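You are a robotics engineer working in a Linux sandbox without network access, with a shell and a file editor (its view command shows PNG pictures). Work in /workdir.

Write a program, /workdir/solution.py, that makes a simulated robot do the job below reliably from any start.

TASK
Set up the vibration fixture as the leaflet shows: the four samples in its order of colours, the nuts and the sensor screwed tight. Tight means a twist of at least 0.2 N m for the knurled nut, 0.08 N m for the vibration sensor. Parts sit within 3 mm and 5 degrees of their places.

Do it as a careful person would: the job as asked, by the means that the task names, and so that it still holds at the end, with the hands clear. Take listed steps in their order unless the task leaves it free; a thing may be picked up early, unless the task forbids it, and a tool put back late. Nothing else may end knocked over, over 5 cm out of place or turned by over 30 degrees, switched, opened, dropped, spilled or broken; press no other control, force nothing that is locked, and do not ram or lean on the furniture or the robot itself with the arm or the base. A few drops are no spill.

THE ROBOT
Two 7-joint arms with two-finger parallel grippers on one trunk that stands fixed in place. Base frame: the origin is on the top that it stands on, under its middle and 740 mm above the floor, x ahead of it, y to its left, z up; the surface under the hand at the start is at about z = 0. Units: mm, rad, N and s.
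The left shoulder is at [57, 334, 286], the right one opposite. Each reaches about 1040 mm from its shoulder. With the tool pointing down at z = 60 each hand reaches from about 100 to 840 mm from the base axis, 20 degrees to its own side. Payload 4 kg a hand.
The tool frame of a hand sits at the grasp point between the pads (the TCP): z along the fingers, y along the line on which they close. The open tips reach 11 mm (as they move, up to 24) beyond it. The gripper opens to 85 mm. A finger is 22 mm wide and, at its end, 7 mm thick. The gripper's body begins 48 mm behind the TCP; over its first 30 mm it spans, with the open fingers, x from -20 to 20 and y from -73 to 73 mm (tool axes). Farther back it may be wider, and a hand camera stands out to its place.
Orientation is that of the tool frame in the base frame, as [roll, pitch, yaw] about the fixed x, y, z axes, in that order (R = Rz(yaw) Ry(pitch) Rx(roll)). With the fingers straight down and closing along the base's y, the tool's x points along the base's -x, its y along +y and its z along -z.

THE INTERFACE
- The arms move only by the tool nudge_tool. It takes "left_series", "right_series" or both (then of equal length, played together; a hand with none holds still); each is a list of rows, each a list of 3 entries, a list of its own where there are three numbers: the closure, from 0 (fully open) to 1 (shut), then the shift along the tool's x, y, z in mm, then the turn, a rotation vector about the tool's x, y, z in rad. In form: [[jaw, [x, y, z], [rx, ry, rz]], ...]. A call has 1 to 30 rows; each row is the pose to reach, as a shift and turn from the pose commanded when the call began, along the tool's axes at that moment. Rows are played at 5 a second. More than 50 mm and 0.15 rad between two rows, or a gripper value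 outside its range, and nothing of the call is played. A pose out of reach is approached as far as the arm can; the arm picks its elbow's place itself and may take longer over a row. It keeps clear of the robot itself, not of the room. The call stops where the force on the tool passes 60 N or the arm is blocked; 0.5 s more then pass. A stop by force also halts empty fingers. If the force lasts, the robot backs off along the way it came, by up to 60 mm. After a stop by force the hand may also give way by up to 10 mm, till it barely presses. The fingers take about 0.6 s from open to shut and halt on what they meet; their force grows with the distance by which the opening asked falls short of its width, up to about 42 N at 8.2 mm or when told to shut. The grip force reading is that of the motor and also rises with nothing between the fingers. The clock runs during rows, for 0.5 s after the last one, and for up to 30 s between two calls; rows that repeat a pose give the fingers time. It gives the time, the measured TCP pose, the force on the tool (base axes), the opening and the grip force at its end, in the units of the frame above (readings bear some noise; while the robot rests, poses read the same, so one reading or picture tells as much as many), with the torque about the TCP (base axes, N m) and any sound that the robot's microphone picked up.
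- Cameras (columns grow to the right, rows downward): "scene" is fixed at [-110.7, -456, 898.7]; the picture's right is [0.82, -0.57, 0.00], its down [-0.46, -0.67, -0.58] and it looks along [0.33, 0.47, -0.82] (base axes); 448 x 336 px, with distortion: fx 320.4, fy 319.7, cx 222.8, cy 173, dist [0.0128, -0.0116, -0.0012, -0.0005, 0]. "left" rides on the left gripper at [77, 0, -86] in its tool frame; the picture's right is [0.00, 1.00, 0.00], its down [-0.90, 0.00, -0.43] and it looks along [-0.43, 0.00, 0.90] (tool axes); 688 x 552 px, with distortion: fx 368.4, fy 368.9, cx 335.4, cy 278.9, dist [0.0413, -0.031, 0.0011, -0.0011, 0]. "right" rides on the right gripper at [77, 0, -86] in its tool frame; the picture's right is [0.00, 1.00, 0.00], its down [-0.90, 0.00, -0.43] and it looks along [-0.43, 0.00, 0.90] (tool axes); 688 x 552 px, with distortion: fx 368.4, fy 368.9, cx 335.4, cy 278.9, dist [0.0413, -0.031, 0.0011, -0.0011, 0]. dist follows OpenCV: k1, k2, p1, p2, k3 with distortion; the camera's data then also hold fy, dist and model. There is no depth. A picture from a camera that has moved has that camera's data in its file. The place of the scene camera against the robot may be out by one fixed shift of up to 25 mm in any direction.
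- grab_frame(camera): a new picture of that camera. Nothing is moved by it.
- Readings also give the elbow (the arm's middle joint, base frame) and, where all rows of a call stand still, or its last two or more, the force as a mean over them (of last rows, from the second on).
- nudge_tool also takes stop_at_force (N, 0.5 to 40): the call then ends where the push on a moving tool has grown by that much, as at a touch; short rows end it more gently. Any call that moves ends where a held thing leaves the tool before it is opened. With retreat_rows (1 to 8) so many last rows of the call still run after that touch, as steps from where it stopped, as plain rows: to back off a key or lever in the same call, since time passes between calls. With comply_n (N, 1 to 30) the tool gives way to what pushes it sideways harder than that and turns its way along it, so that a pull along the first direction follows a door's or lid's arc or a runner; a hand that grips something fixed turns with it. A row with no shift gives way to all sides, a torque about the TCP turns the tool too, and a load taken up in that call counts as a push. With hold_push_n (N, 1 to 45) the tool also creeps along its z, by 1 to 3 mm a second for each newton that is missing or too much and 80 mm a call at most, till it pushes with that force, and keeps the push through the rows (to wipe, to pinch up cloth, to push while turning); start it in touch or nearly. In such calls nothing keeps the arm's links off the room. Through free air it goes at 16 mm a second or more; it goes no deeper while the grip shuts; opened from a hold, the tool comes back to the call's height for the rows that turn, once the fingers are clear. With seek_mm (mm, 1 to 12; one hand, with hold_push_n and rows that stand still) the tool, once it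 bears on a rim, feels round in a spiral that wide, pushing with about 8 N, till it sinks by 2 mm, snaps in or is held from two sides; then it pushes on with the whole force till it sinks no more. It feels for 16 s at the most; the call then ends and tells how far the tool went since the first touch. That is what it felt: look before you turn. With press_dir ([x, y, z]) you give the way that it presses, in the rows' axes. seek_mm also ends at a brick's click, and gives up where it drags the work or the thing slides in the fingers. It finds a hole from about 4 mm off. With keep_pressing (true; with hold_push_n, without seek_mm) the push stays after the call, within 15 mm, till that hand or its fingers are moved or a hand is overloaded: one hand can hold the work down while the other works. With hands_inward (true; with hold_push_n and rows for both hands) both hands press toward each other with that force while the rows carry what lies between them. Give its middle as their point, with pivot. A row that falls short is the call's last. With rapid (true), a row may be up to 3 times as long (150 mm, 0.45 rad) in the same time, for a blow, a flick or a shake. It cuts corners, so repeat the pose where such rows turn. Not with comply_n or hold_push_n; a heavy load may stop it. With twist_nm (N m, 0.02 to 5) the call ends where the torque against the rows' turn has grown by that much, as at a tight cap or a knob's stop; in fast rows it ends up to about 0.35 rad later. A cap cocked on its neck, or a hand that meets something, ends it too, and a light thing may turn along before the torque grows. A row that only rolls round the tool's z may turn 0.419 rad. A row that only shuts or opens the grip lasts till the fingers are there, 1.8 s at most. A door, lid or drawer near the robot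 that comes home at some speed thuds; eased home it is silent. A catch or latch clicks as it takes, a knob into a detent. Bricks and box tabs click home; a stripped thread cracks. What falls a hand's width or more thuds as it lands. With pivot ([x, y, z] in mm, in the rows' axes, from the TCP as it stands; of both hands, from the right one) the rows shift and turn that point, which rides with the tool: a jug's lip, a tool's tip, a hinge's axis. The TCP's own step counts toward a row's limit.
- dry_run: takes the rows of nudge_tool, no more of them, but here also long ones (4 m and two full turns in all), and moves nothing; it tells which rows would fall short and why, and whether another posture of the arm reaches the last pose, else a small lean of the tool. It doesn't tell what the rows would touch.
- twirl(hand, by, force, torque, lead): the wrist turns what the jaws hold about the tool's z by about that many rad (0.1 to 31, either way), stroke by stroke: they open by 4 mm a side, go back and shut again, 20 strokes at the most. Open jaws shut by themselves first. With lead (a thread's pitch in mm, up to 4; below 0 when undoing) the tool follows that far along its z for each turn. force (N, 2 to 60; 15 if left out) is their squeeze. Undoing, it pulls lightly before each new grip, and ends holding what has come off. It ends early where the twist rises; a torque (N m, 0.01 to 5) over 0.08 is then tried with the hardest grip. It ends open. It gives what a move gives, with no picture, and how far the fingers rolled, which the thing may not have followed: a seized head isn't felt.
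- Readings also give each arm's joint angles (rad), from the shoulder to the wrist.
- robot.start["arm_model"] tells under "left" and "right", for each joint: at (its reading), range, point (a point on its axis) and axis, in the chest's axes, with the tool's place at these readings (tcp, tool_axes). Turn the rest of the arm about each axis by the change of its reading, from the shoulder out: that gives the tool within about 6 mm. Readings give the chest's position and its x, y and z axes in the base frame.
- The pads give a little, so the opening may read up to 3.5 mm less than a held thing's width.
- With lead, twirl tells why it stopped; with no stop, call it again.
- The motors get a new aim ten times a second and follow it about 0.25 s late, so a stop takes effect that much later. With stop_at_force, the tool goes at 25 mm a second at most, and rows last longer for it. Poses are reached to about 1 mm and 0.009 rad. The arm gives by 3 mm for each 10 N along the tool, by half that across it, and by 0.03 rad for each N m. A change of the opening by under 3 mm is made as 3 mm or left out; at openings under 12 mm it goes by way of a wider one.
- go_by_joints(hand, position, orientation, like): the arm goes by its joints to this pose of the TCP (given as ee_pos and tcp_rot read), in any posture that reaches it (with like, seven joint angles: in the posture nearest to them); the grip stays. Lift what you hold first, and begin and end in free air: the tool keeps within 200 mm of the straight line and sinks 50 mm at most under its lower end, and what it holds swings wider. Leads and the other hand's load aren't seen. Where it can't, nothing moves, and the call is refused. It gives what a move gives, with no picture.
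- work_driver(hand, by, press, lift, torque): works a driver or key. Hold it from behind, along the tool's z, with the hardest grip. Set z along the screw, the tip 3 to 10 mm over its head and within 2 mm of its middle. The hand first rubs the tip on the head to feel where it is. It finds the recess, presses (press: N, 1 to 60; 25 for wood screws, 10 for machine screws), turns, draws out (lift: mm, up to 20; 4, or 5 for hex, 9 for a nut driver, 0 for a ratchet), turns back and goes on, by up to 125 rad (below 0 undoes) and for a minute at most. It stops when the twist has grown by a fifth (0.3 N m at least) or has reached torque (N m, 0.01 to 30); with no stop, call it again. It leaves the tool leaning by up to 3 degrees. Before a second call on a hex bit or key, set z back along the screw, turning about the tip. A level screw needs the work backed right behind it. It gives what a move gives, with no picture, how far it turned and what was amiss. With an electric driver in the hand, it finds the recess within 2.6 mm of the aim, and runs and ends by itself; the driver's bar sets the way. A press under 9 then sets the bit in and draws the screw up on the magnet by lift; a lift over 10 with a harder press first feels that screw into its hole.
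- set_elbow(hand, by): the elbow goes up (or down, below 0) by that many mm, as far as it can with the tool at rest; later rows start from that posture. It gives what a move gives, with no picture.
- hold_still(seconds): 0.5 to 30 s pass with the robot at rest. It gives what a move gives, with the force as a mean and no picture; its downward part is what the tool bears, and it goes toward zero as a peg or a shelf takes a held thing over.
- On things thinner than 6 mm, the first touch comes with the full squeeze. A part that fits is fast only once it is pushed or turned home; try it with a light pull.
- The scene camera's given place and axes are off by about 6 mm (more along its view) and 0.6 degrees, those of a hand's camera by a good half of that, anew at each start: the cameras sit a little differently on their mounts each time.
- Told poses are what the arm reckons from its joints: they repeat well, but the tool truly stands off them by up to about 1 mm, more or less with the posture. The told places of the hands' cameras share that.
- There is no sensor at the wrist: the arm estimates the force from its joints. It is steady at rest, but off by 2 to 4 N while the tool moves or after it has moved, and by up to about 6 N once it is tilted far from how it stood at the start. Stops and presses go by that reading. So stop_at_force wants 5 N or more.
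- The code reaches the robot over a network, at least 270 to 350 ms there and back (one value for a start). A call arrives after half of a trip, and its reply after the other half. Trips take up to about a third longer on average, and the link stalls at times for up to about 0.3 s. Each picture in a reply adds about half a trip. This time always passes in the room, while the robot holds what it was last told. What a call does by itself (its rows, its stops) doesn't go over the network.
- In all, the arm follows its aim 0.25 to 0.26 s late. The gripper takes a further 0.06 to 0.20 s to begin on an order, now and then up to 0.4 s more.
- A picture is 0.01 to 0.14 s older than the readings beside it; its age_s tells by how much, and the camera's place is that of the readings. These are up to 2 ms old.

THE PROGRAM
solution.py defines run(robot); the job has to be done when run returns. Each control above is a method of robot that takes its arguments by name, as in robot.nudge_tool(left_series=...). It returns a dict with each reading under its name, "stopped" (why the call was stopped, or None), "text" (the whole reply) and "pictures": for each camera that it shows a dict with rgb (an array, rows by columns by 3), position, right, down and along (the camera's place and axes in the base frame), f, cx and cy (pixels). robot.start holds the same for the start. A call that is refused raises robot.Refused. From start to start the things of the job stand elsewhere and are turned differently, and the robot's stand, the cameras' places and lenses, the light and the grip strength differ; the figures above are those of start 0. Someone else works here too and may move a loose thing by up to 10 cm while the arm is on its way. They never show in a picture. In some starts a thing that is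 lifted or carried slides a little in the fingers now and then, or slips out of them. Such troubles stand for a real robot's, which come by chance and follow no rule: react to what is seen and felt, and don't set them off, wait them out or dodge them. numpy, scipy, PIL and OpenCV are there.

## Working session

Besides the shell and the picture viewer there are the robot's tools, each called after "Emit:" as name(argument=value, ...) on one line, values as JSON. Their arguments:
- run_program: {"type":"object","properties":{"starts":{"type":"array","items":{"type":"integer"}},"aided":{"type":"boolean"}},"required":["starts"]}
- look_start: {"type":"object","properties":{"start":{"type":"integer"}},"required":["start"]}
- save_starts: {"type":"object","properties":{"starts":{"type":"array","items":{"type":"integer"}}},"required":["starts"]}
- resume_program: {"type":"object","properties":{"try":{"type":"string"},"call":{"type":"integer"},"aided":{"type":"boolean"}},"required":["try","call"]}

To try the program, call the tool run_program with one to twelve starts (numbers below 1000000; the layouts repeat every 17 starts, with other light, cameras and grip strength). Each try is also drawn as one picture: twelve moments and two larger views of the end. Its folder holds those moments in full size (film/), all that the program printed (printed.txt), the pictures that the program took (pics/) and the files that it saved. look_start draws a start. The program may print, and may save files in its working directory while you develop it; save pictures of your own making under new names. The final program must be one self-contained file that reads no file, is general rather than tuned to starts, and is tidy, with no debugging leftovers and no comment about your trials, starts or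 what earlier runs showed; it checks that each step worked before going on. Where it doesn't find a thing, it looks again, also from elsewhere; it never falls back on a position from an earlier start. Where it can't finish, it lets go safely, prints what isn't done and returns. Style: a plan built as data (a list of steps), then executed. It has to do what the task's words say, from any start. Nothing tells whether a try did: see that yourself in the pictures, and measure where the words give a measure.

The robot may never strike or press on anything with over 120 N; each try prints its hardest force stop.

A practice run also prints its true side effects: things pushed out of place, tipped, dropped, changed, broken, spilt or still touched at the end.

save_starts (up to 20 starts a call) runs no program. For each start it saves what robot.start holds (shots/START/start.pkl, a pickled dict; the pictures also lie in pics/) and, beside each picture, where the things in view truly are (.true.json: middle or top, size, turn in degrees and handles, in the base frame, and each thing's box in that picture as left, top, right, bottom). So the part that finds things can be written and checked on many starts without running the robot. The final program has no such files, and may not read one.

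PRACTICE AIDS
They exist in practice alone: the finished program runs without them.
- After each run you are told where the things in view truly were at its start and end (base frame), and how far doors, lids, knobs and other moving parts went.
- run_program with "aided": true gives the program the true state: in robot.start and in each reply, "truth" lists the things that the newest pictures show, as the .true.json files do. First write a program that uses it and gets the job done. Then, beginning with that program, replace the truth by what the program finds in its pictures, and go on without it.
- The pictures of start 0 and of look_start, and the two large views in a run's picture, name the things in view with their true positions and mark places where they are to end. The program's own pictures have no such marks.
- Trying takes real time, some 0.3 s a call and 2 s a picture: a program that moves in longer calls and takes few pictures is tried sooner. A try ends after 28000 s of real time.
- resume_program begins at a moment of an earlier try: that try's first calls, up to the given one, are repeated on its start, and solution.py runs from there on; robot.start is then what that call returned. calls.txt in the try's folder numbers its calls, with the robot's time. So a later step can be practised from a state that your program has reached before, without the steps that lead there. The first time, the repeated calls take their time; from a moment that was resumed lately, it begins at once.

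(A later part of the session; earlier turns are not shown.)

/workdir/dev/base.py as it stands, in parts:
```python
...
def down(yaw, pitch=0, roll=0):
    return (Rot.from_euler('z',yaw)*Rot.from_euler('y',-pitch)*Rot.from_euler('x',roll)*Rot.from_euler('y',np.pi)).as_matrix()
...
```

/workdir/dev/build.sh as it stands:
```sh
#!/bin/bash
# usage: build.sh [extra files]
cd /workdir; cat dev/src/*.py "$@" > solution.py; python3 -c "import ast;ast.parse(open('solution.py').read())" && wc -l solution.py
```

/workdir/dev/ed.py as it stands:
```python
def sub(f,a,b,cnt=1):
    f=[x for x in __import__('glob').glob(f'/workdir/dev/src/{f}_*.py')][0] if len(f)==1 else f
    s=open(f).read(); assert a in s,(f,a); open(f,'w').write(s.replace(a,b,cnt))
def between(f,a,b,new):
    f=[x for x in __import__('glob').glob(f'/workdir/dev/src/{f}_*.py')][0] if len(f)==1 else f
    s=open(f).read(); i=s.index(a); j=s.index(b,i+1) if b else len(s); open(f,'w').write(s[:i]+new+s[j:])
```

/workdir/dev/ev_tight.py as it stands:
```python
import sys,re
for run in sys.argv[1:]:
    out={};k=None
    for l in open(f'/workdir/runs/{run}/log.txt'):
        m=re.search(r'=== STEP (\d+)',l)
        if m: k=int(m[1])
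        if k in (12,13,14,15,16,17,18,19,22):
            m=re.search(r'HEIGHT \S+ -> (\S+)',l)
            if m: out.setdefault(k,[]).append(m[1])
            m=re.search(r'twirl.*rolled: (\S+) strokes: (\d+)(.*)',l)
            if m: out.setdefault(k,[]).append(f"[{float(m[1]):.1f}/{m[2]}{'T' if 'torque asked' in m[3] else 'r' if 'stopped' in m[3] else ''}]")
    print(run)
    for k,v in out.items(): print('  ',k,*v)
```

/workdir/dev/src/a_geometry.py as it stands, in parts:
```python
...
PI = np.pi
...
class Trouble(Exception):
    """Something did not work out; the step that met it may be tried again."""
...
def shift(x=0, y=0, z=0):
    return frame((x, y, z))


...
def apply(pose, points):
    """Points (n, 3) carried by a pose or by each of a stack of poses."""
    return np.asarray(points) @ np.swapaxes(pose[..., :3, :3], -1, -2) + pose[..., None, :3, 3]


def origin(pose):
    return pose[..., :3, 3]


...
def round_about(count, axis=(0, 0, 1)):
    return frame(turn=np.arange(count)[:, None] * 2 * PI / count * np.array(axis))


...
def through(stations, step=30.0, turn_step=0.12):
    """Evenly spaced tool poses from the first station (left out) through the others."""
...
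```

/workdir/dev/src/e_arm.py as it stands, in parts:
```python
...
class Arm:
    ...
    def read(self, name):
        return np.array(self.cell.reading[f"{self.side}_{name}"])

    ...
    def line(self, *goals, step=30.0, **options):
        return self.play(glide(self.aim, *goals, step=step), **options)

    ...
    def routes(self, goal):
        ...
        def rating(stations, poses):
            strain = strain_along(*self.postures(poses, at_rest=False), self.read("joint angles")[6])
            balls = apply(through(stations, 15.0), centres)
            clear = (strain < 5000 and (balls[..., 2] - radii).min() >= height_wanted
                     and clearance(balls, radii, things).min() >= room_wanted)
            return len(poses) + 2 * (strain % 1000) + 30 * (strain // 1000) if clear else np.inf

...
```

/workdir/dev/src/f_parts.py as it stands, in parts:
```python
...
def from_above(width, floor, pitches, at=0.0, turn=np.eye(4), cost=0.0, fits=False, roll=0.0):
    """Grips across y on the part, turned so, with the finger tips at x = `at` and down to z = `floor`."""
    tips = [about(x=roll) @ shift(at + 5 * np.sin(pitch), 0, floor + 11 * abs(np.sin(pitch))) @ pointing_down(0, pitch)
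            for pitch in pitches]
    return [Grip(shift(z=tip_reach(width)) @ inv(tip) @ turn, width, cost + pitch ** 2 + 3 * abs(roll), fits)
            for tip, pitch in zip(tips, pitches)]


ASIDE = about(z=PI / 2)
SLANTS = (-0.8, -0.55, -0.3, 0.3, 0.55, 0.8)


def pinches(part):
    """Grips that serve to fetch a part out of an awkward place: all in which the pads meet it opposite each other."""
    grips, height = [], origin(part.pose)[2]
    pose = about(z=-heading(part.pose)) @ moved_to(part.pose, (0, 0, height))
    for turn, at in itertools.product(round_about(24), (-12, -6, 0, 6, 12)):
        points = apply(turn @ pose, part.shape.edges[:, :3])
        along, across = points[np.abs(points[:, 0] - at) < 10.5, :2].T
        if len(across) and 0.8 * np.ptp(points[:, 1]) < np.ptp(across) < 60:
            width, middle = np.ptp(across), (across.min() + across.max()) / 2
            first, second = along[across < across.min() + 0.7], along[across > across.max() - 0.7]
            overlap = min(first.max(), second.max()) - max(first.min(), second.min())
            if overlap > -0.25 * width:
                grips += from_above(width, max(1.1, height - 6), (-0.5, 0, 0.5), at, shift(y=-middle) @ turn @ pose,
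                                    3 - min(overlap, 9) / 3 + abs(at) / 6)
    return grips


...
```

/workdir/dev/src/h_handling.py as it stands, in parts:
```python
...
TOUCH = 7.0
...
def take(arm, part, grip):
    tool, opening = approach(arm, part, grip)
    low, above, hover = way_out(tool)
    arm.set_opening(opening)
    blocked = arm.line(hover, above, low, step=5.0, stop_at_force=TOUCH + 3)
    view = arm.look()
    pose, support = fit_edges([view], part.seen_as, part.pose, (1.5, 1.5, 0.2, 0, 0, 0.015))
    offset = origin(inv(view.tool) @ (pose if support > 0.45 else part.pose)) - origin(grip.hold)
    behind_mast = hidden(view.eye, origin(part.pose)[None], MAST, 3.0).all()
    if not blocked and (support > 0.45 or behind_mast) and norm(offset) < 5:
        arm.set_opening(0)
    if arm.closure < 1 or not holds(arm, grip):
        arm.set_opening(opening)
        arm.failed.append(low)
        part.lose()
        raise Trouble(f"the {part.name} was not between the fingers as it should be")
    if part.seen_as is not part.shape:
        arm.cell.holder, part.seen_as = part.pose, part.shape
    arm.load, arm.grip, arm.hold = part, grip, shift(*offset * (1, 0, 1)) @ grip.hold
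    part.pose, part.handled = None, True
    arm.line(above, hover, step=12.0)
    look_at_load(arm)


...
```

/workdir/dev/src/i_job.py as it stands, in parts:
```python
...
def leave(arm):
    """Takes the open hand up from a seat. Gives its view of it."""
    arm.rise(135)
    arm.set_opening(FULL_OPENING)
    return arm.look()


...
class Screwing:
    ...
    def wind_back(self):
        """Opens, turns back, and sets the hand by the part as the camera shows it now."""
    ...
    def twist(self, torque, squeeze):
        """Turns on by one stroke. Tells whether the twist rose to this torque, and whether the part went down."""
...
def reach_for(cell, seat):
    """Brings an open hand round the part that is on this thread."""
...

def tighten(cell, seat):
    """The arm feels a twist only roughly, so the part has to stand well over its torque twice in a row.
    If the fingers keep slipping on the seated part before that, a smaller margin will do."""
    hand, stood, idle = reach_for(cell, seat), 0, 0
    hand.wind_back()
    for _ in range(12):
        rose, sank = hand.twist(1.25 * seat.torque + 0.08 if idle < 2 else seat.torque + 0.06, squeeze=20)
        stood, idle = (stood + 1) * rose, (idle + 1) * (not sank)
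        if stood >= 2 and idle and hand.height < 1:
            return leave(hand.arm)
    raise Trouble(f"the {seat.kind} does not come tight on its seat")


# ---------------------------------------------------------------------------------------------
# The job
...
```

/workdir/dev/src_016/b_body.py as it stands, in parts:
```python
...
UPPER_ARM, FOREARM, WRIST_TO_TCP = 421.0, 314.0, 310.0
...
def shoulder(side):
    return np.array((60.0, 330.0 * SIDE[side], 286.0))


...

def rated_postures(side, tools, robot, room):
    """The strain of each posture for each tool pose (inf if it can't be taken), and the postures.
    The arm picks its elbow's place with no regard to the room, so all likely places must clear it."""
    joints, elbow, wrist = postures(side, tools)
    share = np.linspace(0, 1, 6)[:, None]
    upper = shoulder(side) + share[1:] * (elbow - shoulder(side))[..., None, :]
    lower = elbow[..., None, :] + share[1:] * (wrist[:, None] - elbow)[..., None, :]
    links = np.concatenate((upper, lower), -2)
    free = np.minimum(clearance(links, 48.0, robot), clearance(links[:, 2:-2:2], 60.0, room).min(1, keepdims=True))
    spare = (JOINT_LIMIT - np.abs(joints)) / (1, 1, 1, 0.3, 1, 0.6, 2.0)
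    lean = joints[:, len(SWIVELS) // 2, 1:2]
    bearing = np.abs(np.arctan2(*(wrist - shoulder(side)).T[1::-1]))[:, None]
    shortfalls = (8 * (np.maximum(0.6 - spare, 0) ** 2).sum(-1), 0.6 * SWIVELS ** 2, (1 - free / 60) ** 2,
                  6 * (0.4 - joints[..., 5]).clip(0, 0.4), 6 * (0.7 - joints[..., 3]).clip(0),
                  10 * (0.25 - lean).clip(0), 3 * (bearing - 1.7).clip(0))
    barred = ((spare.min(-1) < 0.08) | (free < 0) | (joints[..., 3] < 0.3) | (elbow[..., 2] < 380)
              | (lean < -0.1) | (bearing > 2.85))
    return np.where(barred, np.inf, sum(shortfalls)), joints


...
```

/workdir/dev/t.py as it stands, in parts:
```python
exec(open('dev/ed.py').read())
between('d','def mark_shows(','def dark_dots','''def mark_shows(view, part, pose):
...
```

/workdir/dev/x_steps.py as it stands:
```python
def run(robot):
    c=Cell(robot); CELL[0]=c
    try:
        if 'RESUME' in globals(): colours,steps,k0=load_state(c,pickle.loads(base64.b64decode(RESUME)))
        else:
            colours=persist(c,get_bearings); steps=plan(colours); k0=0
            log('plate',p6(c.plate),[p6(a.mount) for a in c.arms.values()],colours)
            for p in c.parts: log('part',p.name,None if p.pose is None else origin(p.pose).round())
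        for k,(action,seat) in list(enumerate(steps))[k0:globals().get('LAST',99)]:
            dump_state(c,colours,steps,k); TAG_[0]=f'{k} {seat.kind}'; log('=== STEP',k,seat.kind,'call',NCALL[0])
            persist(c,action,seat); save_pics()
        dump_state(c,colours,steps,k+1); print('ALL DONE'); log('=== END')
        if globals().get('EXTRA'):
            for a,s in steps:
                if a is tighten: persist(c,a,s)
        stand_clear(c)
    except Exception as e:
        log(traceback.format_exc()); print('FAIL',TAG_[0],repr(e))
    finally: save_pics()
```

```bash
cd /workdir && python3 - <<'E'
exec(open('dev/ed.py').read())
sub('b','''def rated_postures(side, tools, robot, room):''','''def bearings(side, tools):
    """The directions of the wrist from the shoulder for these tool poses, 0 being straight ahead."""
    x, y, _ = (origin(tools) - WRIST_TO_TCP * tools[:, :3, 2] - shoulder(side)).T
    return np.arctan2(y, x)


def rated_postures(side, tools, robot, room):''')
sub('b','''    bearing = np.abs(np.arctan2(*(wrist - shoulder(side)).T[1::-1]))[:, None]
''','''    bearing = np.abs(bearings(side, tools))[:, None]
''')
sub('e','''            balls = apply(through(stations, 15.0), centres)
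            clear = (strain < 5000 and (balls[..., 2] - radii).min() >= height_wanted
''','''            tools = through(stations, 15.0)
            balls, winds_round = apply(tools, centres), (np.abs(np.diff(bearings(self.side, tools))) > PI).any()
            clear = (strain < 5000 and not winds_round and (balls[..., 2] - radii).min() >= height_wanted
''')
E
python3 dev/ev_tight.py 022_start11 022_start12 022_start13 | grep -v "^   1[2-5]" | cut -c1-420; L=runs/022_start12/log.txt; sed -n '/STEP 23/,$p' $L | grep -v "fit PLATE" | sed 's/q \[[^]]*\]//; s/ M \[[^]]*\]//' | cut -c1-170 | head -90
```

```text
022_start11
   16 -0.03 0.07 [1.1/2T] -0.07 [0.0/2T] -0.14
   17 0.23 0.20 [3.0/2] 0.25 [0.4/2T] 0.31 [0.0/2T] 0.26
   18 -0.14 0.14 [3.0/2] -0.08 [3.0/6] -0.14 [0.2/2T] -0.13 [0.0/2T] -0.14
   19 0.22 0.36 [3.0/2] 0.11 [3.0/6] 0.19 [0.2/2T] 0.06 [0.0/2T] 0.12
   22 0.59 0.70 [3.0/2] 0.46 [3.0/2] -0.07 [2.0/3T] -0.15 [0.3/2T] -0.18
022_start12
   16 0.28 0.22 [3.0/2] -0.00 [3.0/2] 0.07 [3.0/2] 0.02 [3.0/2] 0.02 [1.4/4T] 0.03 [3.0/2] -0.00 [1.4/4T] 0.00 [3.0/3] 0.07 [0.4/2T] 0.00 [3.0/2] 0.08 [3.0/3] -0.00 [3.0/3] 0.01 0.00 0.00 [3.0/2] 0.01 [3.0/2] -0.01 [3.0/2] 0.04 [0.0/2T] 0.00 [0.0/2T] -0.01
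   17 0.14 0.28 [3.0/3] 0.16 [3.0/3] 0.19 [3.0/2] 0.22 [0.3/2T] 0.21 [3.0/2] 0.22 [3.0/3] 0.18 [1.3/4T] 0.17 [0.4/2T] 0.15
   18 0.15 0.42 [3.0/2] 0.16 [3.0/2] 0.27 [0.4/2T] 0.26 [3.0/2] 0.26 [0.4/2T] 0.18 [3.0/2] 0.14 [0.4/2T] 0.22 [3.0/3] 0.14 [0.4/2T] 0.24 [0.4/2T] 0.23
   19 0.30 0.45 [3.0/2] 0.08 [3.0/2] 0.11 [3.0/2] 0.08 [0.0/2T] 0.16 [3.0/2] 0.15 [0.0/2T] 0.16 [0.0/2T] 0.12
   22 0.76 0.81 [3.0/2] 0.56 [3.0/2] 0.09 [3.0/2] -0.19 [0.7/2T] -0.26 [0.2/2T] -0.29
022_start13
   16 0.13 0.47 [1.2/3T] 0.06 [3.0/2] 0.28 [0.3/2T] 0.27 [0.3/2T] 0.23
   17 0.40 0.38 [3.0/3] 0.21 [0.2/2T] 0.22 [0.2/2T] 0.28
   18 -0.36 0.14 [3.0/2] -0.03 [0.2/2T] -0.08 [0.0/2T] -0.06
   19 0.38 0.27 [3.0/2] -0.03 [1.0/4T] -0.09 [0.0/2T] -0.05
   22 0.10 0.47 [3.0/2] 0.16 [0.7/2T] -0.02 [0.0/2T] -0.04
[ 3029] === STEP 23 tag call 1075
[ 3029]   move cost 1.0 stop False 0s
[ 3029] > take right tag [ 417. -323.   30.] grip 1
[ 3033] 1077 nudge l22  t=2597 [448.8 472.6 408.2] F [-1.7  0.6  0.6] w 85.2  
[ 3034] 1078 nudge l8  t=2599 [290.6 721.5 408. ] F [-1.9 -1.8 -0.9] w 85.2  
[ 3038] 1080 nudge r22  t=2605 [ 416.6 -322.7  121.2] F [-3.6  0.2  0. ] w 85.2  
[ 3039] 1081 PIC 246 right
[ 3039]     fit TAG_IN_HOLDER [-0.62  0.39  0.  ] [ 0.    0.   -0.51] 0.82
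[ 3039]     sure tag 0.88 moved 0.7
[ 3039]     fit TAG_IN_HOLDER [0.2  0.39 0.  ] [ 0.    0.   -1.25] 0.82
[ 3039]     sure tag 0.88 moved 0.7
[ 3040] 1082 nudge r2  t=2607 [ 416.7 -322.6  121.7] F [-3.6  0.7  0.3] w 18.4 q  
[ 3042] 1083 nudge r14 {'stop_at_force': 10.0} t=2611 [ 417.5 -322.9   56.2] F [-2.3 -0.1 -0.2] w 18.4  
[ 3043] 1084 PIC 247 right
[ 3043]     fit TAG_IN_HOLDER [-0.07 -0.46 -0.05] [ 0.    0.   -0.12] 0.78
[ 3044] 1085 nudge r2  t=2613 [ 417.6 -322.9   56.6] F [-2.3 -0.5 -0.4] w 2.7 q  
[ 3047] 1086 nudge r6  t=2615 [ 416.5 -323.   122.3] F [-2.8  0.3  0.1] w 0.0 q   stopped in row 6 (right hand): the held thing left the tool; the commanded pose is now t
[ 3047] < TROUBLE take the right arm stopped in row 6 (right hand): the held thing left the tool; the commanded pose is now the measured one
[ 3047] PRINT Mishap: the right arm stopped in row 6 (right hand): the held thing left the tool; the commanded pose is now the measured one
[ 3047] > recover 
[ 3048] 1087 nudge r2  t=2616 [ 416.5 -323.   122.3] F [-2.8  0.4  0.5] w 0.0 q  
[ 3049] 1088 nudge r5 {'stop_at_force': 15} t=2618 [ 416.6 -323.2  142.3] F [-2.7 -0.2 -0.8] w 0.0 q  
[ 3050] 1089 nudge r4  t=2620 [ 416.5 -322.8  187.3] F [-2.7  0.2 -0.3] w 0.0 q  
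[ 3051] 1090 nudge r2  t=2622 [ 416.  -323.2  187.5] F [-2.2  0.9  0.2] w 85.2 q  
[ 3053] 1092 nudge r4  t=2624 [ 452.2 -370.7  235.8] F [-2.3  1.2 -1.2] w 85.2 q  
[ 3053] 1093 PIC 248 right
[ 3054]     fit TAG [-0.23  0.27  0.  ] [0.   0.   4.54] 0.44
[ 3054]     fit TAG [-0.33  0.08  0.  ] [-0.   -0.   -0.73] 1.00
[ 3054]   SEARCH [('tag', [464.0, -315.0, 2.0])]
[ 3057]   move cost 13.2 stop True 4s
[ 3057] > take right tag [ 464. -315.    2.] grip (np.float64(50.0), 0.0)
[ 3062] 1095 nudge r14  t=2633 [ 462.6 -313.3   86.5] F [-1.6  0.2  0.5] w 85.2  
[ 3063] 1096 PIC 249 right
[ 3063]     fit TAG [ 0.36 -0.13  0.  ] [-0.    0.    0.17] 0.66
[ 3063]     sure tag 0.91 moved 0.4
[ 3063]     fit TAG [1.29 3.99 0.  ] [  0.     0.   -10.74] 0.15
[ 3063]     sure tag -0.10 moved 30.3
[ 3063]     fit TAG [-0.31 -0.15  0.  ] [-0.   -0.   -0.59] 0.64
[ 3063]     sure tag 0.90 moved 0.4
[ 3064] 1097 nudge r2  t=2635 [ 463.  -313.1   86.5] F [-2.4 -0.2 -0.1] w 65.3 q  
[ 3066] 1098 nudge r14 {'stop_at_force': 10.0} t=2639 [ 463.1 -314.    22. ] F [-3.3 -0.1 -1.5] w 65.3  
[ 3067] 1099 PIC 250 right
[ 3067]     fit TAG [-1.39 -0.42 -0.12] [-0.   0.  -0.3] 0.56
[ 3068] 1100 nudge r2  t=2641 [ 464.7 -313.6   26.6] F [-3.1  0.6  7.7] w 0.0 q  
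[ 3070] 1101 nudge r2  t=2643 [ 464.5 -313.8   26. ] F [-2.8  1.9  1.4] w 65.6 q  
[ 3070] < TROUBLE take the tag was not between the fingers as it should be
[ 3070] PRINT Mishap: the tag was not between the fingers as it should be
[ 3070] > recover 
[ 3071] 1102 nudge r4 {'stop_at_force': 15} t=2645 [ 463.3 -314.    42.9] F [-2.1 -0.4 -0.6] w 65.6 q  
[ 3072] 1103 nudge r4  t=2646 [ 462.8 -314.2   87.5] F [-1.5  0.2 -2.2] w 65.6 q  
[ 3073] 1104 nudge r2  t=2648 [ 462.8 -314.4   87.6] F [-2.9  0.7 -1.6] w 85.2 q  
[ 3074] 1106 nudge r4  t=2650 [ 506.1 -317.9  241.3] F [-3.2  0.3 -0.8] w 85.2 q  
[ 3075] 1107 set_e  {'hand': 'right', 'by': 16.459302152483247} t=2652 [ 506.4 -318.1  241.2] F [-2.5  1.9 -0.2] w 85.2  
[ 3076] 1108 PIC 251 right
[ 3076]     fit TAG [ 1.15 -1.59  0.  ] [0.   0.   5.46] 0.39
[ 3076]     fit TAG [ 0.31 -0.52  0.  ] [-0.   -0.   -0.56] 0.99
[ 3076]   SEARCH [('tag', [467.0, -326.0, 2.0])]
[ 3080]   move cost 16.6 stop True 4s
[ 3080] > take right tag [ 467. -326.    2.] grip (np.float64(50.0), 0.0)
[ 3086] 1110 nudge r22  t=2663 [ 471.5 -325.9  105.8] F [-2.8 -0.6 -0.9] w 85.2  
[ 3087] 1111 nudge r3  t=2664 [ 466.4 -326.6   86.6] F [-3.   0.3 -1.3] w 85.2 q  
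[ 3088] 1112 PIC 252 right
[ 3088]     fit TAG [-0.2   1.16  0.  ] [ 0.   -0.   -0.44] 0.60
[ 3088]     sure tag 0.88 moved 1.2
[ 3088]     fit TAG [-0.29 -1.56  0.  ] [0.   0.   0.47] 0.25
[ 3088]     sure tag -0.08 moved 32.1
[ 3088]     fit TAG [-0.19  0.44  0.  ] [-0.   -0.   -0.99] 0.60
[ 3088]     sure tag 0.88 moved 1.2
[ 3090] 1113 nudge r2  t=2667 [ 466.7 -326.5   86.9] F [-2.6  0.  -0.8] w 65.3 q  
[ 3092] 1114 nudge r14 {'stop_at_force': 10.0} t=2671 [ 466.6 -326.6   22.1] F [-2.3 -0.3 -0.2] w 65.3  
[ 3093] 1115 PIC 253 right
[ 3093]     fit TAG [ 1.31 -0.01 -0.09] [ 0.   -0.    0.04] 0.73
[ 3094] 1116 nudge r2  t=2673 [ 468.  -325.5   26.4] F [-3.7  2.3  9. ] w 0.0 q  
[ 3096] 1117 nudge r2  t=2675 [ 467.9 -325.7   26. ] F [-2.5  1.1 -1. ] w 65.6 q  
[ 3096] < TROUBLE take the tag was not between the fingers as it should be
[ 3096] PRINT Mishap: the tag was not between the fingers as it should be
[ 3096] > recover 
[ 3097] 1118 nudge r4 {'stop_at_force': 15} t=2677 [ 466.4 -326.3   42. ] F [-2.6 -0.1 -0.2] w 65.6 q  
[ 3098] 1119 nudge r4  t=2679 [ 466.3 -326.4   87.1] F [-1.3 -1.1  0.1] w 65.6 q  
[ 3099] 1120 nudge r2  t=2680 [ 466.4 -326.6   87.2] F [-1.3 -1.1  0.1] w 85.2 q  
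[ 3101] 1122 nudge r14  t=2684 [ 492.5 -270.3  236.2] F [-3.7 -0.7 -2.2] w 85.2  
[ 3102] 1123 set_e  {'hand': 'right', 'by': 18.704567327924792} t=2687 [ 492.4 -270.   236.4] F [-2.4  0.7 -2.1] w 85.2  
[ 3103] 1124 PIC 254 right
[ 3103]     fit TAG [-0.05  7.34  0.  ] [ 0.    0.   -3.88] 0.31
[ 3103]     fit TAG [0.25 0.07 0.  ] [ 0.    0.   -0.84] 1.00
[ 3103]   SEARCH [('tag', [468.0, -331.0, 2.0])]
[ 3108]   move cost 20.1 stop True 5s
[ 3108] > take right tag [ 468. -331.    2.] grip (np.float64(50.0), 0.0)
[ 3113] 1126 nudge r18  t=2698 [ 469.  -330.7   86.7] F [-2.1  0.  -1. ] w 85.2  
[ 3114] 1127 PIC 255 right
```

```bash
cd /workdir && L=runs/022_start12/log.txt; sed -n '/1127 PIC 255/,$p' $L | grep -v "fit PLATE\|sure" | sed 's/q \[[^]]*\]//; s/ M \[[^]]*\]//' | cut -c1-150 | head -100; cat dev/x_rare.py | head -50
```

```text
[ 3114] 1127 PIC 255 right
[ 3115]     fit TAG [0.05 0.04 0.  ] [-0.   -0.   -0.15] 0.64
[ 3115]     fit TAG [1.27 4.51 0.  ] [ 0.   0.  -8.5] 0.16
[ 3115]     fit TAG [ 0.04 -0.7   0.  ] [ 0.    0.   -0.94] 0.61
[ 3116] 1128 nudge r2  t=2700 [ 469.1 -330.7   87.1] F [-2.  -0.1 -1. ] w 65.3 q  
[ 3118] 1129 nudge r14 {'stop_at_force': 10.0} t=2704 [ 467.8 -330.8   22.1] F [-1.8 -0.2  0.6] w 65.3  
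[ 3119] 1130 PIC 256 right
[ 3119]     fit TAG [-1.43 -0.3  -0.12] [-0.   0.   0.2] 0.56
[ 3120] 1131 nudge r2  t=2706 [ 470.1 -331.1   26.8] F [-1.8 -0.8  9.1] w 0.0 q  
[ 3122] 1132 nudge r2  t=2709 [ 470.1 -330.9   26.3] F [-1.9  0.3 -0.7] w 65.3 q  
[ 3122] < TROUBLE take the tag was not between the fingers as it should be
[ 3122] PRINT Mishap: the tag was not between the fingers as it should be
[ 3122] > recover 
[ 3123] 1133 nudge r4 {'stop_at_force': 15} t=2710 [ 467.7 -331.    41.9] F [-2.2 -0.2 -1.2] w 65.3 q  
[ 3124] 1134 nudge r4  t=2712 [ 467.2 -330.8   87.1] F [-2.1  0.  -0.3] w 65.3 q  
[ 3125] 1135 nudge r2  t=2713 [ 467.6 -330.6   87.4] F [-1.8  0.4 -0.6] w 85.2 q  
[ 3126] 1137 nudge r4  t=2716 [ 505.5 -318.9  241.2] F [-2.5  0.3 -1.4] w 85.2 q  
[ 3127] 1138 PIC 257 right
[ 3127]     fit TAG [ 0.   -0.45  0.  ] [0.   0.   3.38] 0.33
[ 3127]     fit TAG [ 0.04 -0.82  0.  ] [ 0.    0.   -0.66] 1.00
[ 3127]   SEARCH [('tag', [467.0, -322.0, 2.0])]
[ 3133]   move cost 21.7 stop True 6s
[ 3133] > take right tag [ 467. -322.    2.] grip (np.float64(50.0), 1.2)
[ 3138] 1140 nudge r6  t=2724 [ 489.9 -316.3   83.9] F [-3.  -1.  -1.5] w 85.2 q  
[ 3139] 1141 PIC 258 right
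[ 3139]     fit TAG [-0.24  0.69  0.  ] [-0.   -0.   -0.05] 0.72
[ 3139]     fit TAG [4.4  6.46 0.  ] [0.   0.   0.54] 0.18
[ 3139]     fit TAG [-0.21 -0.31  0.  ] [-0.    0.    3.49] 0.72
[ 3140] 1142 nudge r2  t=2726 [ 489.8 -316.1   84.3] F [-2.1 -1.9 -1.9] w 65.3 q  
[ 3142] 1143 nudge r14 {'stop_at_force': 10.0} t=2730 [ 468.6 -322.    25.2] F [-0.9 -2.3 -0.4] w 65.3  
[ 3143] 1144 PIC 259 right
[ 3143]     fit TAG [-1.93 -0.3  -0.07] [-0.    0.   -0.17] 0.79
[ 3145] 1145 nudge r2  t=2733 [ 468.9 -322.    25.6] F [-1.  -2.2  0. ] w 49.1 q  
[ 3148] 1146 nudge r6  t=2735 [ 489.6 -316.6   84.6] F [-1.3 -3.  -1.8] w 49.1 q  
[ 3149] 1147 PIC 260 right
[ 3149]     fit TAG [-1.35 -0.38 -0.04] [0.12 1.31 0.01] 0.64
[ 3149]     fit TAG [ 0.17  0.02 -0.96] [ 0.04  0.87 -0.28] 0.84
[ 3149]     fit TAG [0.18 0.02 3.03] [ 0.03  0.86 -0.3 ] 0.84
[ 3149]     fit TAG [-0.02 -0.02  1.68] [ 0.09  2.78 -0.21] 0.45
[ 3149]     fit TAG [0.17 0.02 3.04] [ 0.04 -4.81 -0.29] 0.84
[ 3149]     fit TAG [-0.01 -0.06  6.68] [ 0.1  -2.97 -0.2 ] 0.43
[ 3149]     fit TAG [-0.    1.37  5.29] [ 0.11 -1.15 -0.35] 0.36
[ 3149]     fit TAG [-0.03 -0.    6.71] [ 0.11 -8.59 -0.28] 0.44
[ 3149]   HOLD [-0.36 -0.38  0.8 ] [-0.11  1.31  0.06] true-est lot tag [ 0.31 -0.15  0.25] tilt 90
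[ 3149] > put_down [ 291.67 -200.35    1.5 ] [ 40.79 101.68 101.68]
[ 3153] 1149 nudge r8  t=2739 [ 309.7 -182.4   84.7] F [-1.3 -1.5  1. ] w 49.1  
[ 3154] 1150 PIC 261 right
[ 3154]     fit TAG [ 0.48 -0.04 -0.  ] [ 0.08  0.67 -0.02] 0.62
[ 3154]     fit TAG [ 0.02 -0.13  0.24] [0.08 0.81 0.02] 0.62
[ 3154]     fit TAG [ 0.04 -0.14  4.24] [0.08 0.82 0.01] 0.62
[ 3154]     fit TAG [-0.04  0.21  2.88] [ 0.09  2.79 -0.31] 0.54
[ 3154]     fit TAG [0.03 0.89 4.27] [ 0.05 -4.81 -0.35] 0.58
[ 3154]     fit TAG [ 0.06 -0.12  9.2 ] [0.08 0.8  0.03] 0.63
[ 3154]     fit TAG [0.01 0.4  9.09] [ 0.08 -0.45 -0.11] 0.39
[ 3154]     fit TAG [-0.06  0.24  7.85] [ 0.06 -8.58 -0.22] 0.54
[ 3154]   HOLD [-0.77 -0.41  1.04] [-0.17  1.97  0.12] true-est lot tag [ 0.59 -0.11 -0.8 ] tilt 91
[ 3159] 1151 nudge r16 {'stop_at_force': 7.0} t=2743 [ 294.7 -197.8   25.3] F [-5.6 -0.1  3.6] w 49.1  
[ 3161] 1152 nudge r2  t=2745 [ 294.7 -197.8   25.2] F [-4.1 -1.1 -2.1] w 64.8 q  
[ 3162] 1153 nudge r4 {'stop_at_force': 15} t=2747 [ 294.5 -198.    44.1] F [-2.3 -2.5 -1. ] w 64.8 q  
[ 3163] 1154 nudge r4  t=2749 [ 311.  -181.2   82.5] F [-3.6 -1.4  0.2] w 64.8 q  
[ 3164] 1155 nudge r2  t=2750 [ 311.  -181.3   82.3] F [-3.6 -1.4  0.3] w 84.8 q  
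[ 3164]   move cost 6.3 stop False 0s
[ 3164] > take left tag [ 292. -200.    2.] grip 7
[ 3165] 1156 dry right hand would fall short: row 8 (row 8: joint 6 at its end (1 is at the shoulder); short by 8.0 m
[ 3165] 1157 dry right hand would fall short: row 8 (row 8: joint 6 at its end (1 is at the shoulder); short by 8.0 m
[ 3165] 1158 dry right hand would fall short: row 8 (row 8: joint 6 at its end (1 is at the shoulder); short by 8.0 m
[ 3169] 1160 nudge r22  t=2757 [ 306.8 -713.2  412.2] F [-0.7 -0.5 -1.4] w 84.8  
[ 3169] 1161 nudge r1  t=2758 [ 291.3 -718.9  411.8] F [-3.5  0.5 -0.1] w 84.8 q  
[ 3172] 1163 nudge l22  t=2765 [ 339.  -152.2  412.3] F [-3.1  1.4  0.8] w 85.2  
[ 3174] 1164 nudge l8  t=2767 [ 337.3 -153.9   65.1] F [-0.5  1.   1.4] w 85.2  
[ 3175] 1165 PIC 262 left
[ 3175]     fit TAG [-0.56 -1.01  0.  ] [0.   0.   0.07] 0.96
[ 3175]     fit TAG [-0.09  4.48  0.  ] [ 0.    0.   -2.12] 0.11
[ 3175]     fit TAG [ 0.12 -0.18  0.  ] [ 0.   -0.   -0.02] 0.85
[ 3177] 1166 nudge l2  t=2770 [ 335.9 -153.9   64.1] F [-0.8  1.6  1.4] w 65.3 q  
[ 3179] 1167 nudge l14 {'stop_at_force': 10.0} t=2774 [ 309.6 -180.    20.7] F [-2.8  1.8  1. ] w 65.3  
[ 3180] 1168 PIC 263 left
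[ 3180]     fit TAG [-0.58 -0.2  -0.16] [0.   0.   0.07] 0.74
[ 3182] 1169 nudge l2  t=2776 [ 309.9 -180.    21.1] F [-2.7  1.7  1.2] w 50.0 q  
[ 3184] 1170 nudge l6  t=2779 [ 338.1 -151.8   64.2] F [-2.3  0.4  0.1] w 50.0 q  
[ 3186] 1171 PIC 264 left
[ 3186]     fit TAG [-0.05  0.71 -0.03] [ 0.06 -3.1   0.16] 0.84
[ 3186]     fit TAG [-0.12  0.75 -0.26] [ 0.08 -3.2   0.2 ] 0.85
[ 3186]   HOLD [-1.11  0.71 -0.17] [ 0.1  -3.1  -0.14] true-est lot tag [0.42 0.33 0.27] tilt 91
[ 3192] 1173 nudge l22  t=2785 [258.7 -39.9 151.1] F [-2.7 -1.   0.1] w 50.0  
[ 3195] 1174 nudge l9  t=2788 [229.    0.8 103.1] F [-3.8 -0.7 -0.8] w 50.0  
[ 3195] > line_up 
[ 3196] 1175 PIC 265 left
[ 3196]     fit TAG [ 0.23  0.03 -0.02] [-0.05 -0.31  0.27] 0.85
[ 3196]     fit TAG [0.05 0.04 0.05] [-0.07 -0.52  0.26] 0.82
[ 3196]   HOLD [-1.3   0.74 -0.04] [ 0.   -3.41 -0.4 ] true-est lot tag [-0.06 -0.16  0.61] tilt 3
[ 3198] 1176 nudge l3  t=2790 [227.8  -0.1  85.9] F [-3.5 -0.6  0.4] w 50.0 q  
[ 3199] 1177 PIC 266 left
[ 3199]     fit TAG [-0.36 -0.1  -0.01] [0.05 0.84 0.01] 0.84
[ 3199]     fit TAG [-0.01 -0.04 -0.25] [0.04 1.52 0.04] 0.89
[ 3199]   HOLD [-0.98  0.64 -0.22] [-0.05 -2.57 -0.39] true-est lot tag [-1.33 -0.45  0.26] tilt 3
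[ 3201] 1178 nudge l1  t=2791 [228.2   0.1  87.1] F [-1.9 -0.1 -0.1] w 50.0 q  
[ 3203] 1179 nudge l7 {'stop_at_force': 7.0} t=2794 [228.4  -0.2  68.4] F [-2.2  0.3  4.8] w 50.0  
[ 3205] 1180 nudge l2  t=2795 [228.2  -0.   68.4] F [-2.3 -0.2 -0.1] w 54.7 q  
[ 3205] > leave 
def truth_of(c,name):
    key={'saddle':'saddle','bar':'clamp','nut':'nut','block':'block','tag':'lot tag','sensor':'vibration'}.get(name,name.split()[0])
    return [(t['centre'],t['tilt'],t['yaw']) for t in PICS[-1]['truth'] or [] if key in t['name']]
_lu=line_up; BIAS=[]
def line_up(arm,seat,like):
    home=_lu(arm,seat,like)
    if BIAS:
        b=BIAS.pop(0); home=shift(*b)@home; arm.line(shift(z=seat.depth+3)@home); log('BIAS',b)
    return home
def drop(c,seat,R):
    arm=fetch(c,seat); part=arm.load
    d=origin(arm.aim)-origin(c.plate); a=np.arctan2(d[1],d[0])+R.choice((-1,1))*1.5
    arm.line(shift(z=12)@arm.aim)
    part.last_seen=origin(arm.aim@arm.hold); arm.load=None
    arm.closure=max(0,1-(arm.grip.width+25)/85)
    with suppress(Trouble): arm.line(shift(45*np.cos(a),45*np.sin(a),25)@arm.aim@about(y=R.normal(0,0.15)),step=12.0)
    back_off(arm); log('DROPPED',part.name,part.last_seen)
    return part
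def run(robot):
    c=Cell(robot); CELL[0]=c; R=np.random.default_rng(int(abs(robot.start['right_ee_pos'][0])*10))
    try:
        colours=persist(c,get_bearings); steps=plan(colours)
        for k in (19,8,17,16,2,0,8,17,6):
            seat=steps[k][1]; dump_state(c,colours,steps,k); TAG_[0]=f'{k} {seat.kind}'; log('=== STEP',k,seat.kind,'call',NCALL[0])
            try:
                part=persist(c,drop,seat,R)
                c.search_nearby(); log('AFTER',part.name,None if part.pose is None else (origin(part.pose),np.degrees(np.arccos(part.pose[2,2]))),truth_of(c,part.name))
                others=[p for p in c.parts if p.name==part.name and p is not part and p.pose is not None]
                if k==19:
                    BIAS[:]=[(1.8,1.5),(1.8,1.5)]; persist(c,put_in,seat)
                else:
                    for p in others: p.fitted=True
                    try: arm=persist(c,fetch,seat)
                    finally:
                        for p in others: p.fitted=False
                    put_aside(arm)
                print('OK',seat.kind)
            except Trouble as e:
                print('FAILED',seat.kind,e)
                for arm in c.arms.values():
                    if arm.load is not None: let_go(arm,85)
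                recover(c)
            save_pics()
    except Exception as e:
        log(traceback.format_exc()); print('FAIL',TAG_[0],repr(e))
    finally: save_pics()
```

```bash
cd /workdir && python3 - <<'E'
exec(open('dev/ed.py').read())
sub('f','''                grips += from_above(width, max(1.1, height - 6), (-0.5, 0, 0.5), at, shift(y=-middle) @ turn @ pose,
''','''                grips += from_above(width, max(1.1, height - 6), pitches, at, shift(y=-middle) @ turn @ pose,
''')
sub('f','''    for turn, at in itertools.product(round_about(24)''','''    pitches = (-0.5, 0, 0.5) if height > THIN else (-0.7, -0.4, 0.4, 0.7)
    for turn, at in itertools.product(round_about(24)''')
sub('f','''SLANTS = (-0.8, -0.55, -0.3, 0.3, 0.55, 0.8)
''','''SLANTS = (-0.8, -0.55, -0.3, 0.3, 0.55, 0.8)
THIN = 3.0      # a part whose middle lies lower than this is caught only by the corners of tips that skim the table
''')
sub('h','''    blocked = arm.line(hover, above, low, step=5.0, stop_at_force=TOUCH + 3)
''','''    deeper = shift(z=-1.0 if origin(part.pose)[2] < THIN else 0.0)
    blocked = arm.line(hover, above, deeper @ low, step=5.0, stop_at_force=TOUCH + 3)
''')
between('i','def tighten(cell, seat):','# -----','''def tighten(cell, seat):
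    """The arm feels a twist only roughly, so the part has to stand well over its torque twice without going down.
    Each time that the hardest grip has left it where it was, a smaller margin will do."""
    hand, stood, idle = reach_for(cell, seat), 0, 0
    hand.wind_back()
    for _ in range(12):
        rose, sank = hand.twist(max(1.25 * seat.torque + 0.08 - 0.02 * idle, seat.torque + 0.03), squeeze=45)
        stood, idle = (rose, 0) if sank else (stood + rose, idle + 1)
        if stood >= 2 and hand.height < 1:
            return leave(hand.arm)
    raise Trouble(f"the {seat.kind} does not come tight on its seat")


''')
E
grep -n "PRINT\|=== STEP" runs/022_start13/log.txt | cut -c1-150 | grep -B1 PRINT;  grep -n -B8 "TROUBLE take the nut was not" runs/022_start13/log.txt | sed 's/q \[[^]]*\]//; s/ M \[[^]]*\]//' | cut -c1-150; dev/build.sh dev/hooks.py dev/x_steps.py; rm -rf runs/015_* runs/020_*
```

```text
861:[  993] === STEP 11 nut call 518
881:[ 1008] PRINT Mishap: the left arm stopped in row 3 (left hand): the held thing left the tool; the commanded pose is now the measured one
922:[ 1038] PRINT Mishap: the left arm stopped in row 6 (left hand): the held thing left the tool; the commanded pose is now the measured one
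970:[ 1068] PRINT Mishap: the nut was not between the fingers as it should be
--
1756:[ 2231] === STEP 23 tag call 1022
1799:[ 2258] PRINT ALL DONE
961-[ 1061]     fit NUT [-0.56 -0.05  0.  ] [0. 0. 0.] 0.56
962-[ 1061]     sure nut 0.81 moved 1.1
963-[ 1062] 557 nudge l2  t=1123 [ 361.9 -170.8   79.3] F [-0.4 -2.9 -0.1] w 40.8 q  
964-[ 1064] 558 nudge l15 {'stop_at_force': 10.0} t=1127 [ 394.6 -169.1   25.7] F [-2.1 -3.3  1.5] w 40.8  
965-[ 1065] 559 PIC 131 left
966-[ 1065]     fit NUT [ 0.21 -0.03 -0.03] [-0.   -0.   -0.01] 0.74
967-[ 1067] 560 nudge l2  t=1129 [ 394.4 -169.    26.2] F [-3.5 -3.7  0.1] w 0.0 q  
968-[ 1068] 561 nudge l2  t=1131 [ 394.2 -169.2   26.3] F [-2.3 -4.1  0.7] w 40.8 q  
969:[ 1068] < TROUBLE take the nut was not between the fingers as it should be
2216 solution.py
```

Emit:
run_program(starts=[14,12,40,42], aided=true)

```text
start 14: the program ran to its end; ended at 2154 s after 992 calls; force stops 0; side effects: none; picture: runs/023_start14/film.png
truly, at the start (base frame, mm): vee saddle middle [363.0, 185.0, 10.0], turned 146.0 degrees; clamp bar middle [337.0, 372.0, 6.0], turned 16.0 degrees; vee saddle middle [335.0, 291.0, 10.0], turned -1.0 degrees; clamp bar middle [354.0, 516.0, 6.0], turned -26.0 degrees; red mated pair middle [570.0, -319.0, 13.0], turned 151.0 degrees; blue mated pair middle [407.0, -39.0, 13.0], turned 44.0 degrees; white mated pair middle [347.0, -412.0, 13.0], turned 178.0 degrees; green mated pair middle [265.0, -120.0, 13.0], turned -69.0 degrees; sensor block middle [211.0, -357.0, 14.0], turned 176.0 degrees; lot tag middle [398.0, -229.0, 31.0], turned -79.0 degrees; knurled nut middle [355.0, -149.0, 8.0], turned 165.0 degrees; knurled nut middle [170.0, -141.0, 8.0], turned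 -129.0 degrees; knurled nut middle [84.0, -49.0, 8.0], turned -95.0 degrees; knurled nut middle [486.0, -193.0, 8.0], turned -41.0 degrees; vibration sensor middle [-6.0, -202.0, 9.0], turned 81.0 degrees; leaflet middle [584.0, 162.0, 133.0], turned -91.0 degrees
truly, at the end (base frame, mm): vee saddle middle [268.0, 51.0, 28.0], turned -90.0 degrees; clamp bar middle [268.0, 50.0, 55.0], turned 90.0 degrees; vee saddle middle [332.0, 51.0, 28.0], turned 90.0 degrees; clamp bar middle [332.0, 50.0, 55.0], turned -90.0 degrees; red mated pair middle [299.0, 114.0, 40.0], turned -90.0 degrees; blue mated pair middle [302.0, 72.0, 40.0], turned 90.0 degrees; white mated pair middle [301.0, 30.0, 40.0], turned -90.0 degrees; green mated pair middle [301.0, -12.0, 40.0], turned -90.0 degrees; sensor block middle [214.0, 95.0, 32.0], turned -89.0 degrees; lot tag middle [210.0, 0.0, 41.0], turned -90.0 degrees; knurled nut middle [332.0, -46.0, 69.0], turned 121.0 degrees; knurled nut middle [268.0, 146.0, 69.0], turned 171.0 degrees; knurled nut middle [268.0, -46.0, 69.0], turned -144.0 degrees; knurled nut middle [332.0, 146.0, 69.0], turned -56.0 degrees; vibration sensor middle [214.0, 95.0, 55.0], turned 59.0 degrees
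Mishap: the right arm stopped in row 6 (right hand): the held thing left the tool; the commanded pose is now t
Mishap: the right arm stopped in row 5 (right hand): the held thing left the tool; the commanded pose is now t
ALL DONE

start 12: the program ran to its end; ended at 2382 s after 1076 calls; force stops 0; side effects: none; picture: runs/023_start12/film.png
truly, at the start (base frame, mm): vee saddle middle [340.0, 263.0, 10.0], turned 13.0 degrees; clamp bar middle [269.0, 337.0, 6.0], turned 0.0 degrees; vee saddle middle [317.0, 508.0, 10.0], turned -17.0 degrees; clamp bar middle [336.0, 400.0, 6.0], turned -1.0 degrees; red mated pair middle [539.0, -157.0, 13.0], turned 72.0 degrees; blue mated pair middle [88.0, 60.0, 13.0], turned -3.0 degrees; white mated pair middle [414.0, -66.0, 13.0], turned 168.0 degrees; green mated pair middle [275.0, -244.0, 13.0], turned -9.0 degrees; sensor block middle [316.0, -135.0, 14.0], turned -149.0 degrees; lot tag middle [416.0, -322.0, 31.0], turned -84.0 degrees; knurled nut middle [164.0, -207.0, 8.0], turned -37.0 degrees; knurled nut middle [137.0, 20.0, 8.0], turned 25.0 degrees; knurled nut middle [216.0, -213.0, 8.0], turned -104.0 degrees; knurled nut middle [341.0, -290.0, 8.0], turned 14.0 degrees; vibration sensor middle [203.0, -374.0, 9.0], turned 153.0 degrees; leaflet middle [582.0, 202.0, 133.0], turned -87.0 degrees
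truly, at the end (base frame, mm): vee saddle middle [332.0, 51.0, 28.0], turned 90.0 degrees; clamp bar middle [268.0, 50.0, 55.0], turned 90.0 degrees; vee saddle middle [268.0, 51.0, 28.0], turned -90.0 degrees; clamp bar middle [331.0, 50.0, 55.0], turned -90.0 degrees; red mated pair middle [301.0, 114.0, 40.0], turned 90.0 degrees; blue mated pair middle [300.0, 72.0, 40.0], turned -90.0 degrees; white mated pair middle [300.0, 30.0, 40.0], turned -90.0 degrees; green mated pair middle [301.0, -12.0, 40.0], turned 90.0 degrees; sensor block middle [214.0, 94.0, 32.0], turned -89.0 degrees; knurled nut middle [268.0, 146.0, 69.0], turned -93.0 degrees; knurled nut middle [332.0, -46.0, 69.0], turned -13.0 degrees; knurled nut middle [268.0, -46.0, 69.0], turned -31.0 degrees; knurled nut middle [332.0, 146.0, 69.0], turned 20.0 degrees; vibration sensor middle [214.0, 94.0, 55.0], turned 63.0 degrees
Mishap: the right arm stopped in row 6 (right hand): the held thing left the tool; the commanded pose is now t
Mishap: the left arm stopped in row 5 (left hand): the held thing left the tool; the commanded pose is now the
Mishap: the left arm stopped in row 6 (left hand): the held thing left the tool; the commanded pose is now the
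Mishap: the nut is no longer where it was
ALL DONE

start 40: the program ran to its end; ended at 2455 s after 1120 calls; force stops 0; side effects: none; picture: runs/023_start40/film.png
truly, at the start (base frame, mm): vee saddle middle [671.0, 289.0, 10.0], turned -32.0 degrees; clamp bar middle [488.0, 300.0, 6.0], turned -25.0 degrees; vee saddle middle [396.0, 267.0, 10.0], turned -51.0 degrees; clamp bar middle [708.0, 405.0, 6.0], turned -57.0 degrees; red mated pair middle [-71.0, -182.0, 13.0], turned 32.0 degrees; blue mated pair middle [151.0, 235.0, 13.0], turned -131.0 degrees; white mated pair middle [109.0, -65.0, 13.0], turned 172.0 degrees; green mated pair middle [-53.0, 120.0, 13.0], turned 116.0 degrees; sensor block middle [353.0, 6.0, 14.0], turned 28.0 degrees; lot tag middle [123.0, -222.0, 31.0], turned -154.0 degrees; knurled nut middle [106.0, 104.0, 8.0], turned 130.0 degrees; knurled nut middle [20.0, 239.0, 8.0], turned -173.0 degrees; knurled nut middle [280.0, -159.0, 8.0], turned 133.0 degrees; vibration sensor middle [48.0, -137.0, 9.0], turned -30.0 degrees; leaflet middle [527.0, -46.0, 133.0], turned -128.0 degrees
truly, at the end (base frame, mm): vee saddle middle [342.0, 84.0, 28.0], turned -135.0 degrees; clamp bar middle [295.0, 130.0, 55.0], turned -135.0 degrees; vee saddle middle [296.0, 129.0, 28.0], turned -135.0 degrees; clamp bar middle [342.0, 84.0, 55.0], turned -135.0 degrees; red mated pair middle [363.0, 151.0, 40.0], turned -135.0 degrees; blue mated pair middle [334.0, 121.0, 40.0], turned -135.0 degrees; white mated pair middle [304.0, 92.0, 40.0], turned -135.0 degrees; green mated pair middle [274.0, 62.0, 40.0], turned 45.0 degrees; sensor block middle [289.0, 199.0, 32.0], turned 46.0 degrees; lot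 tag middle [219.0, 134.0, 41.0], turned 45.0 degrees; knurled nut middle [363.0, 197.0, 69.0], turned -13.0 degrees; knurled nut middle [228.0, 61.0, 69.0], turned -1.0 degrees; knurled nut middle [409.0, 151.0, 69.0], turned 167.0 degrees; knurled nut middle [273.0, 16.0, 69.0], turned -121.0 degrees; vibration sensor middle [289.0, 199.0, 55.0], turned -45.0 degrees
Mishap: the right arm stopped in row 5 (right hand): the held thing left the tool; the commanded pose is now t
Mishap: the left arm stopped in row 12 (left hand): the held thing left the tool; the commanded pose is now th
Mishap: the sensor is no longer where it was
ALL DONE

start 42: the program ran to its end; ended at 4530 s after 2074 calls; force stops 0; side effects: none; picture: runs/023_start42/film.png
truly, at the start (base frame, mm): vee saddle middle [237.0, 268.0, 10.0], turned 159.0 degrees; clamp bar middle [281.0, 408.0, 6.0], turned -3.0 degrees; vee saddle middle [260.0, 341.0, 10.0], turned 0.0 degrees; clamp bar middle [258.0, 581.0, 6.0], turned -13.0 degrees; red mated pair middle [43.0, -130.0, 13.0], turned -144.0 degrees; blue mated pair middle [324.0, -242.0, 13.0], turned 164.0 degrees; white mated pair middle [177.0, -37.0, 13.0], turned -93.0 degrees; green mated pair middle [211.0, -107.0, 13.0], turned -77.0 degrees; sensor block middle [371.0, 128.0, 14.0], turned 160.0 degrees; lot tag middle [246.0, -227.0, 31.0], turned -68.0 degrees; knurled nut middle [361.0, 67.0, 8.0], turned -178.0 degrees; knurled nut middle [136.0, -219.0, 8.0], turned 114.0 degrees; knurled nut middle [355.0, 6.0, 8.0], turned -103.0 degrees; vibration sensor middle [276.0, -398.0, 9.0], turned -86.0 degrees; leaflet middle [524.0, 199.0, 133.0], turned -91.0 degrees; tag holder middle [246.0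, -227.0, 12.0], turned -68.0 degrees
truly, at the end (base frame, mm): vee saddle middle [282.0, 101.0, 28.0], turned 90.0 degrees; clamp bar middle [218.0, 100.0, 55.0], turned -90.0 degrees; vee saddle middle [218.0, 101.0, 28.0], turned -90.0 degrees; clamp bar middle [282.0, 100.0, 55.0], turned -90.0 degrees; red mated pair middle [250.0, 164.0, 40.0], turned -90.0 degrees; blue mated pair middle [251.0, 122.0, 40.0], turned -90.0 degrees; white mated pair middle [249.0, 80.0, 40.0], turned 90.0 degrees; green mated pair middle [250.0, 38.0, 40.0], turned -90.0 degrees; sensor block middle [164.0, 145.0, 32.0], turned 91.0 degrees; lot tag middle [161.0, 50.0, 41.0], turned -90.0 degrees; knurled nut middle [282.0, 196.0, 69.0], turned 130.0 degrees; knurled nut middle [218.0, 4.0, 69.0], turned 27.0 degrees; knurled nut middle [282.0, 4.0, 69.0], turned 154.0 degrees; knurled nut middle [218.0, 196.0, 69.0], turned -161.0 degrees; vibration sensor middle [164.0, 145.0, 55.0], turned 121.0 degrees; leaflet middle [524.0, 199.0, 133.0], turned -91.0 degrees
Mishap: the right arm stopped in row 5 (right hand): the held thing left the tool; the commanded pose is now t
Mishap: the left arm stopped in row 11 (left hand): the held thing left the tool; the commanded pose is now th
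Mishap: the green sample was not between the fingers as it should be
Mishap: the left arm stopped in row 1 (left hand): the held thing left the tool; the commanded pose is now the
Mishap: no tag is to be found
Mishap: no tag is to be found
Mishap: no tag is to be found
Mishap: no tag is to be found
Mishap: no tag is to be found
Mishap: no tag is to be found
Mishap: no tag is to be found
FAIL 23 tag Trouble('8 tries have failed')
```

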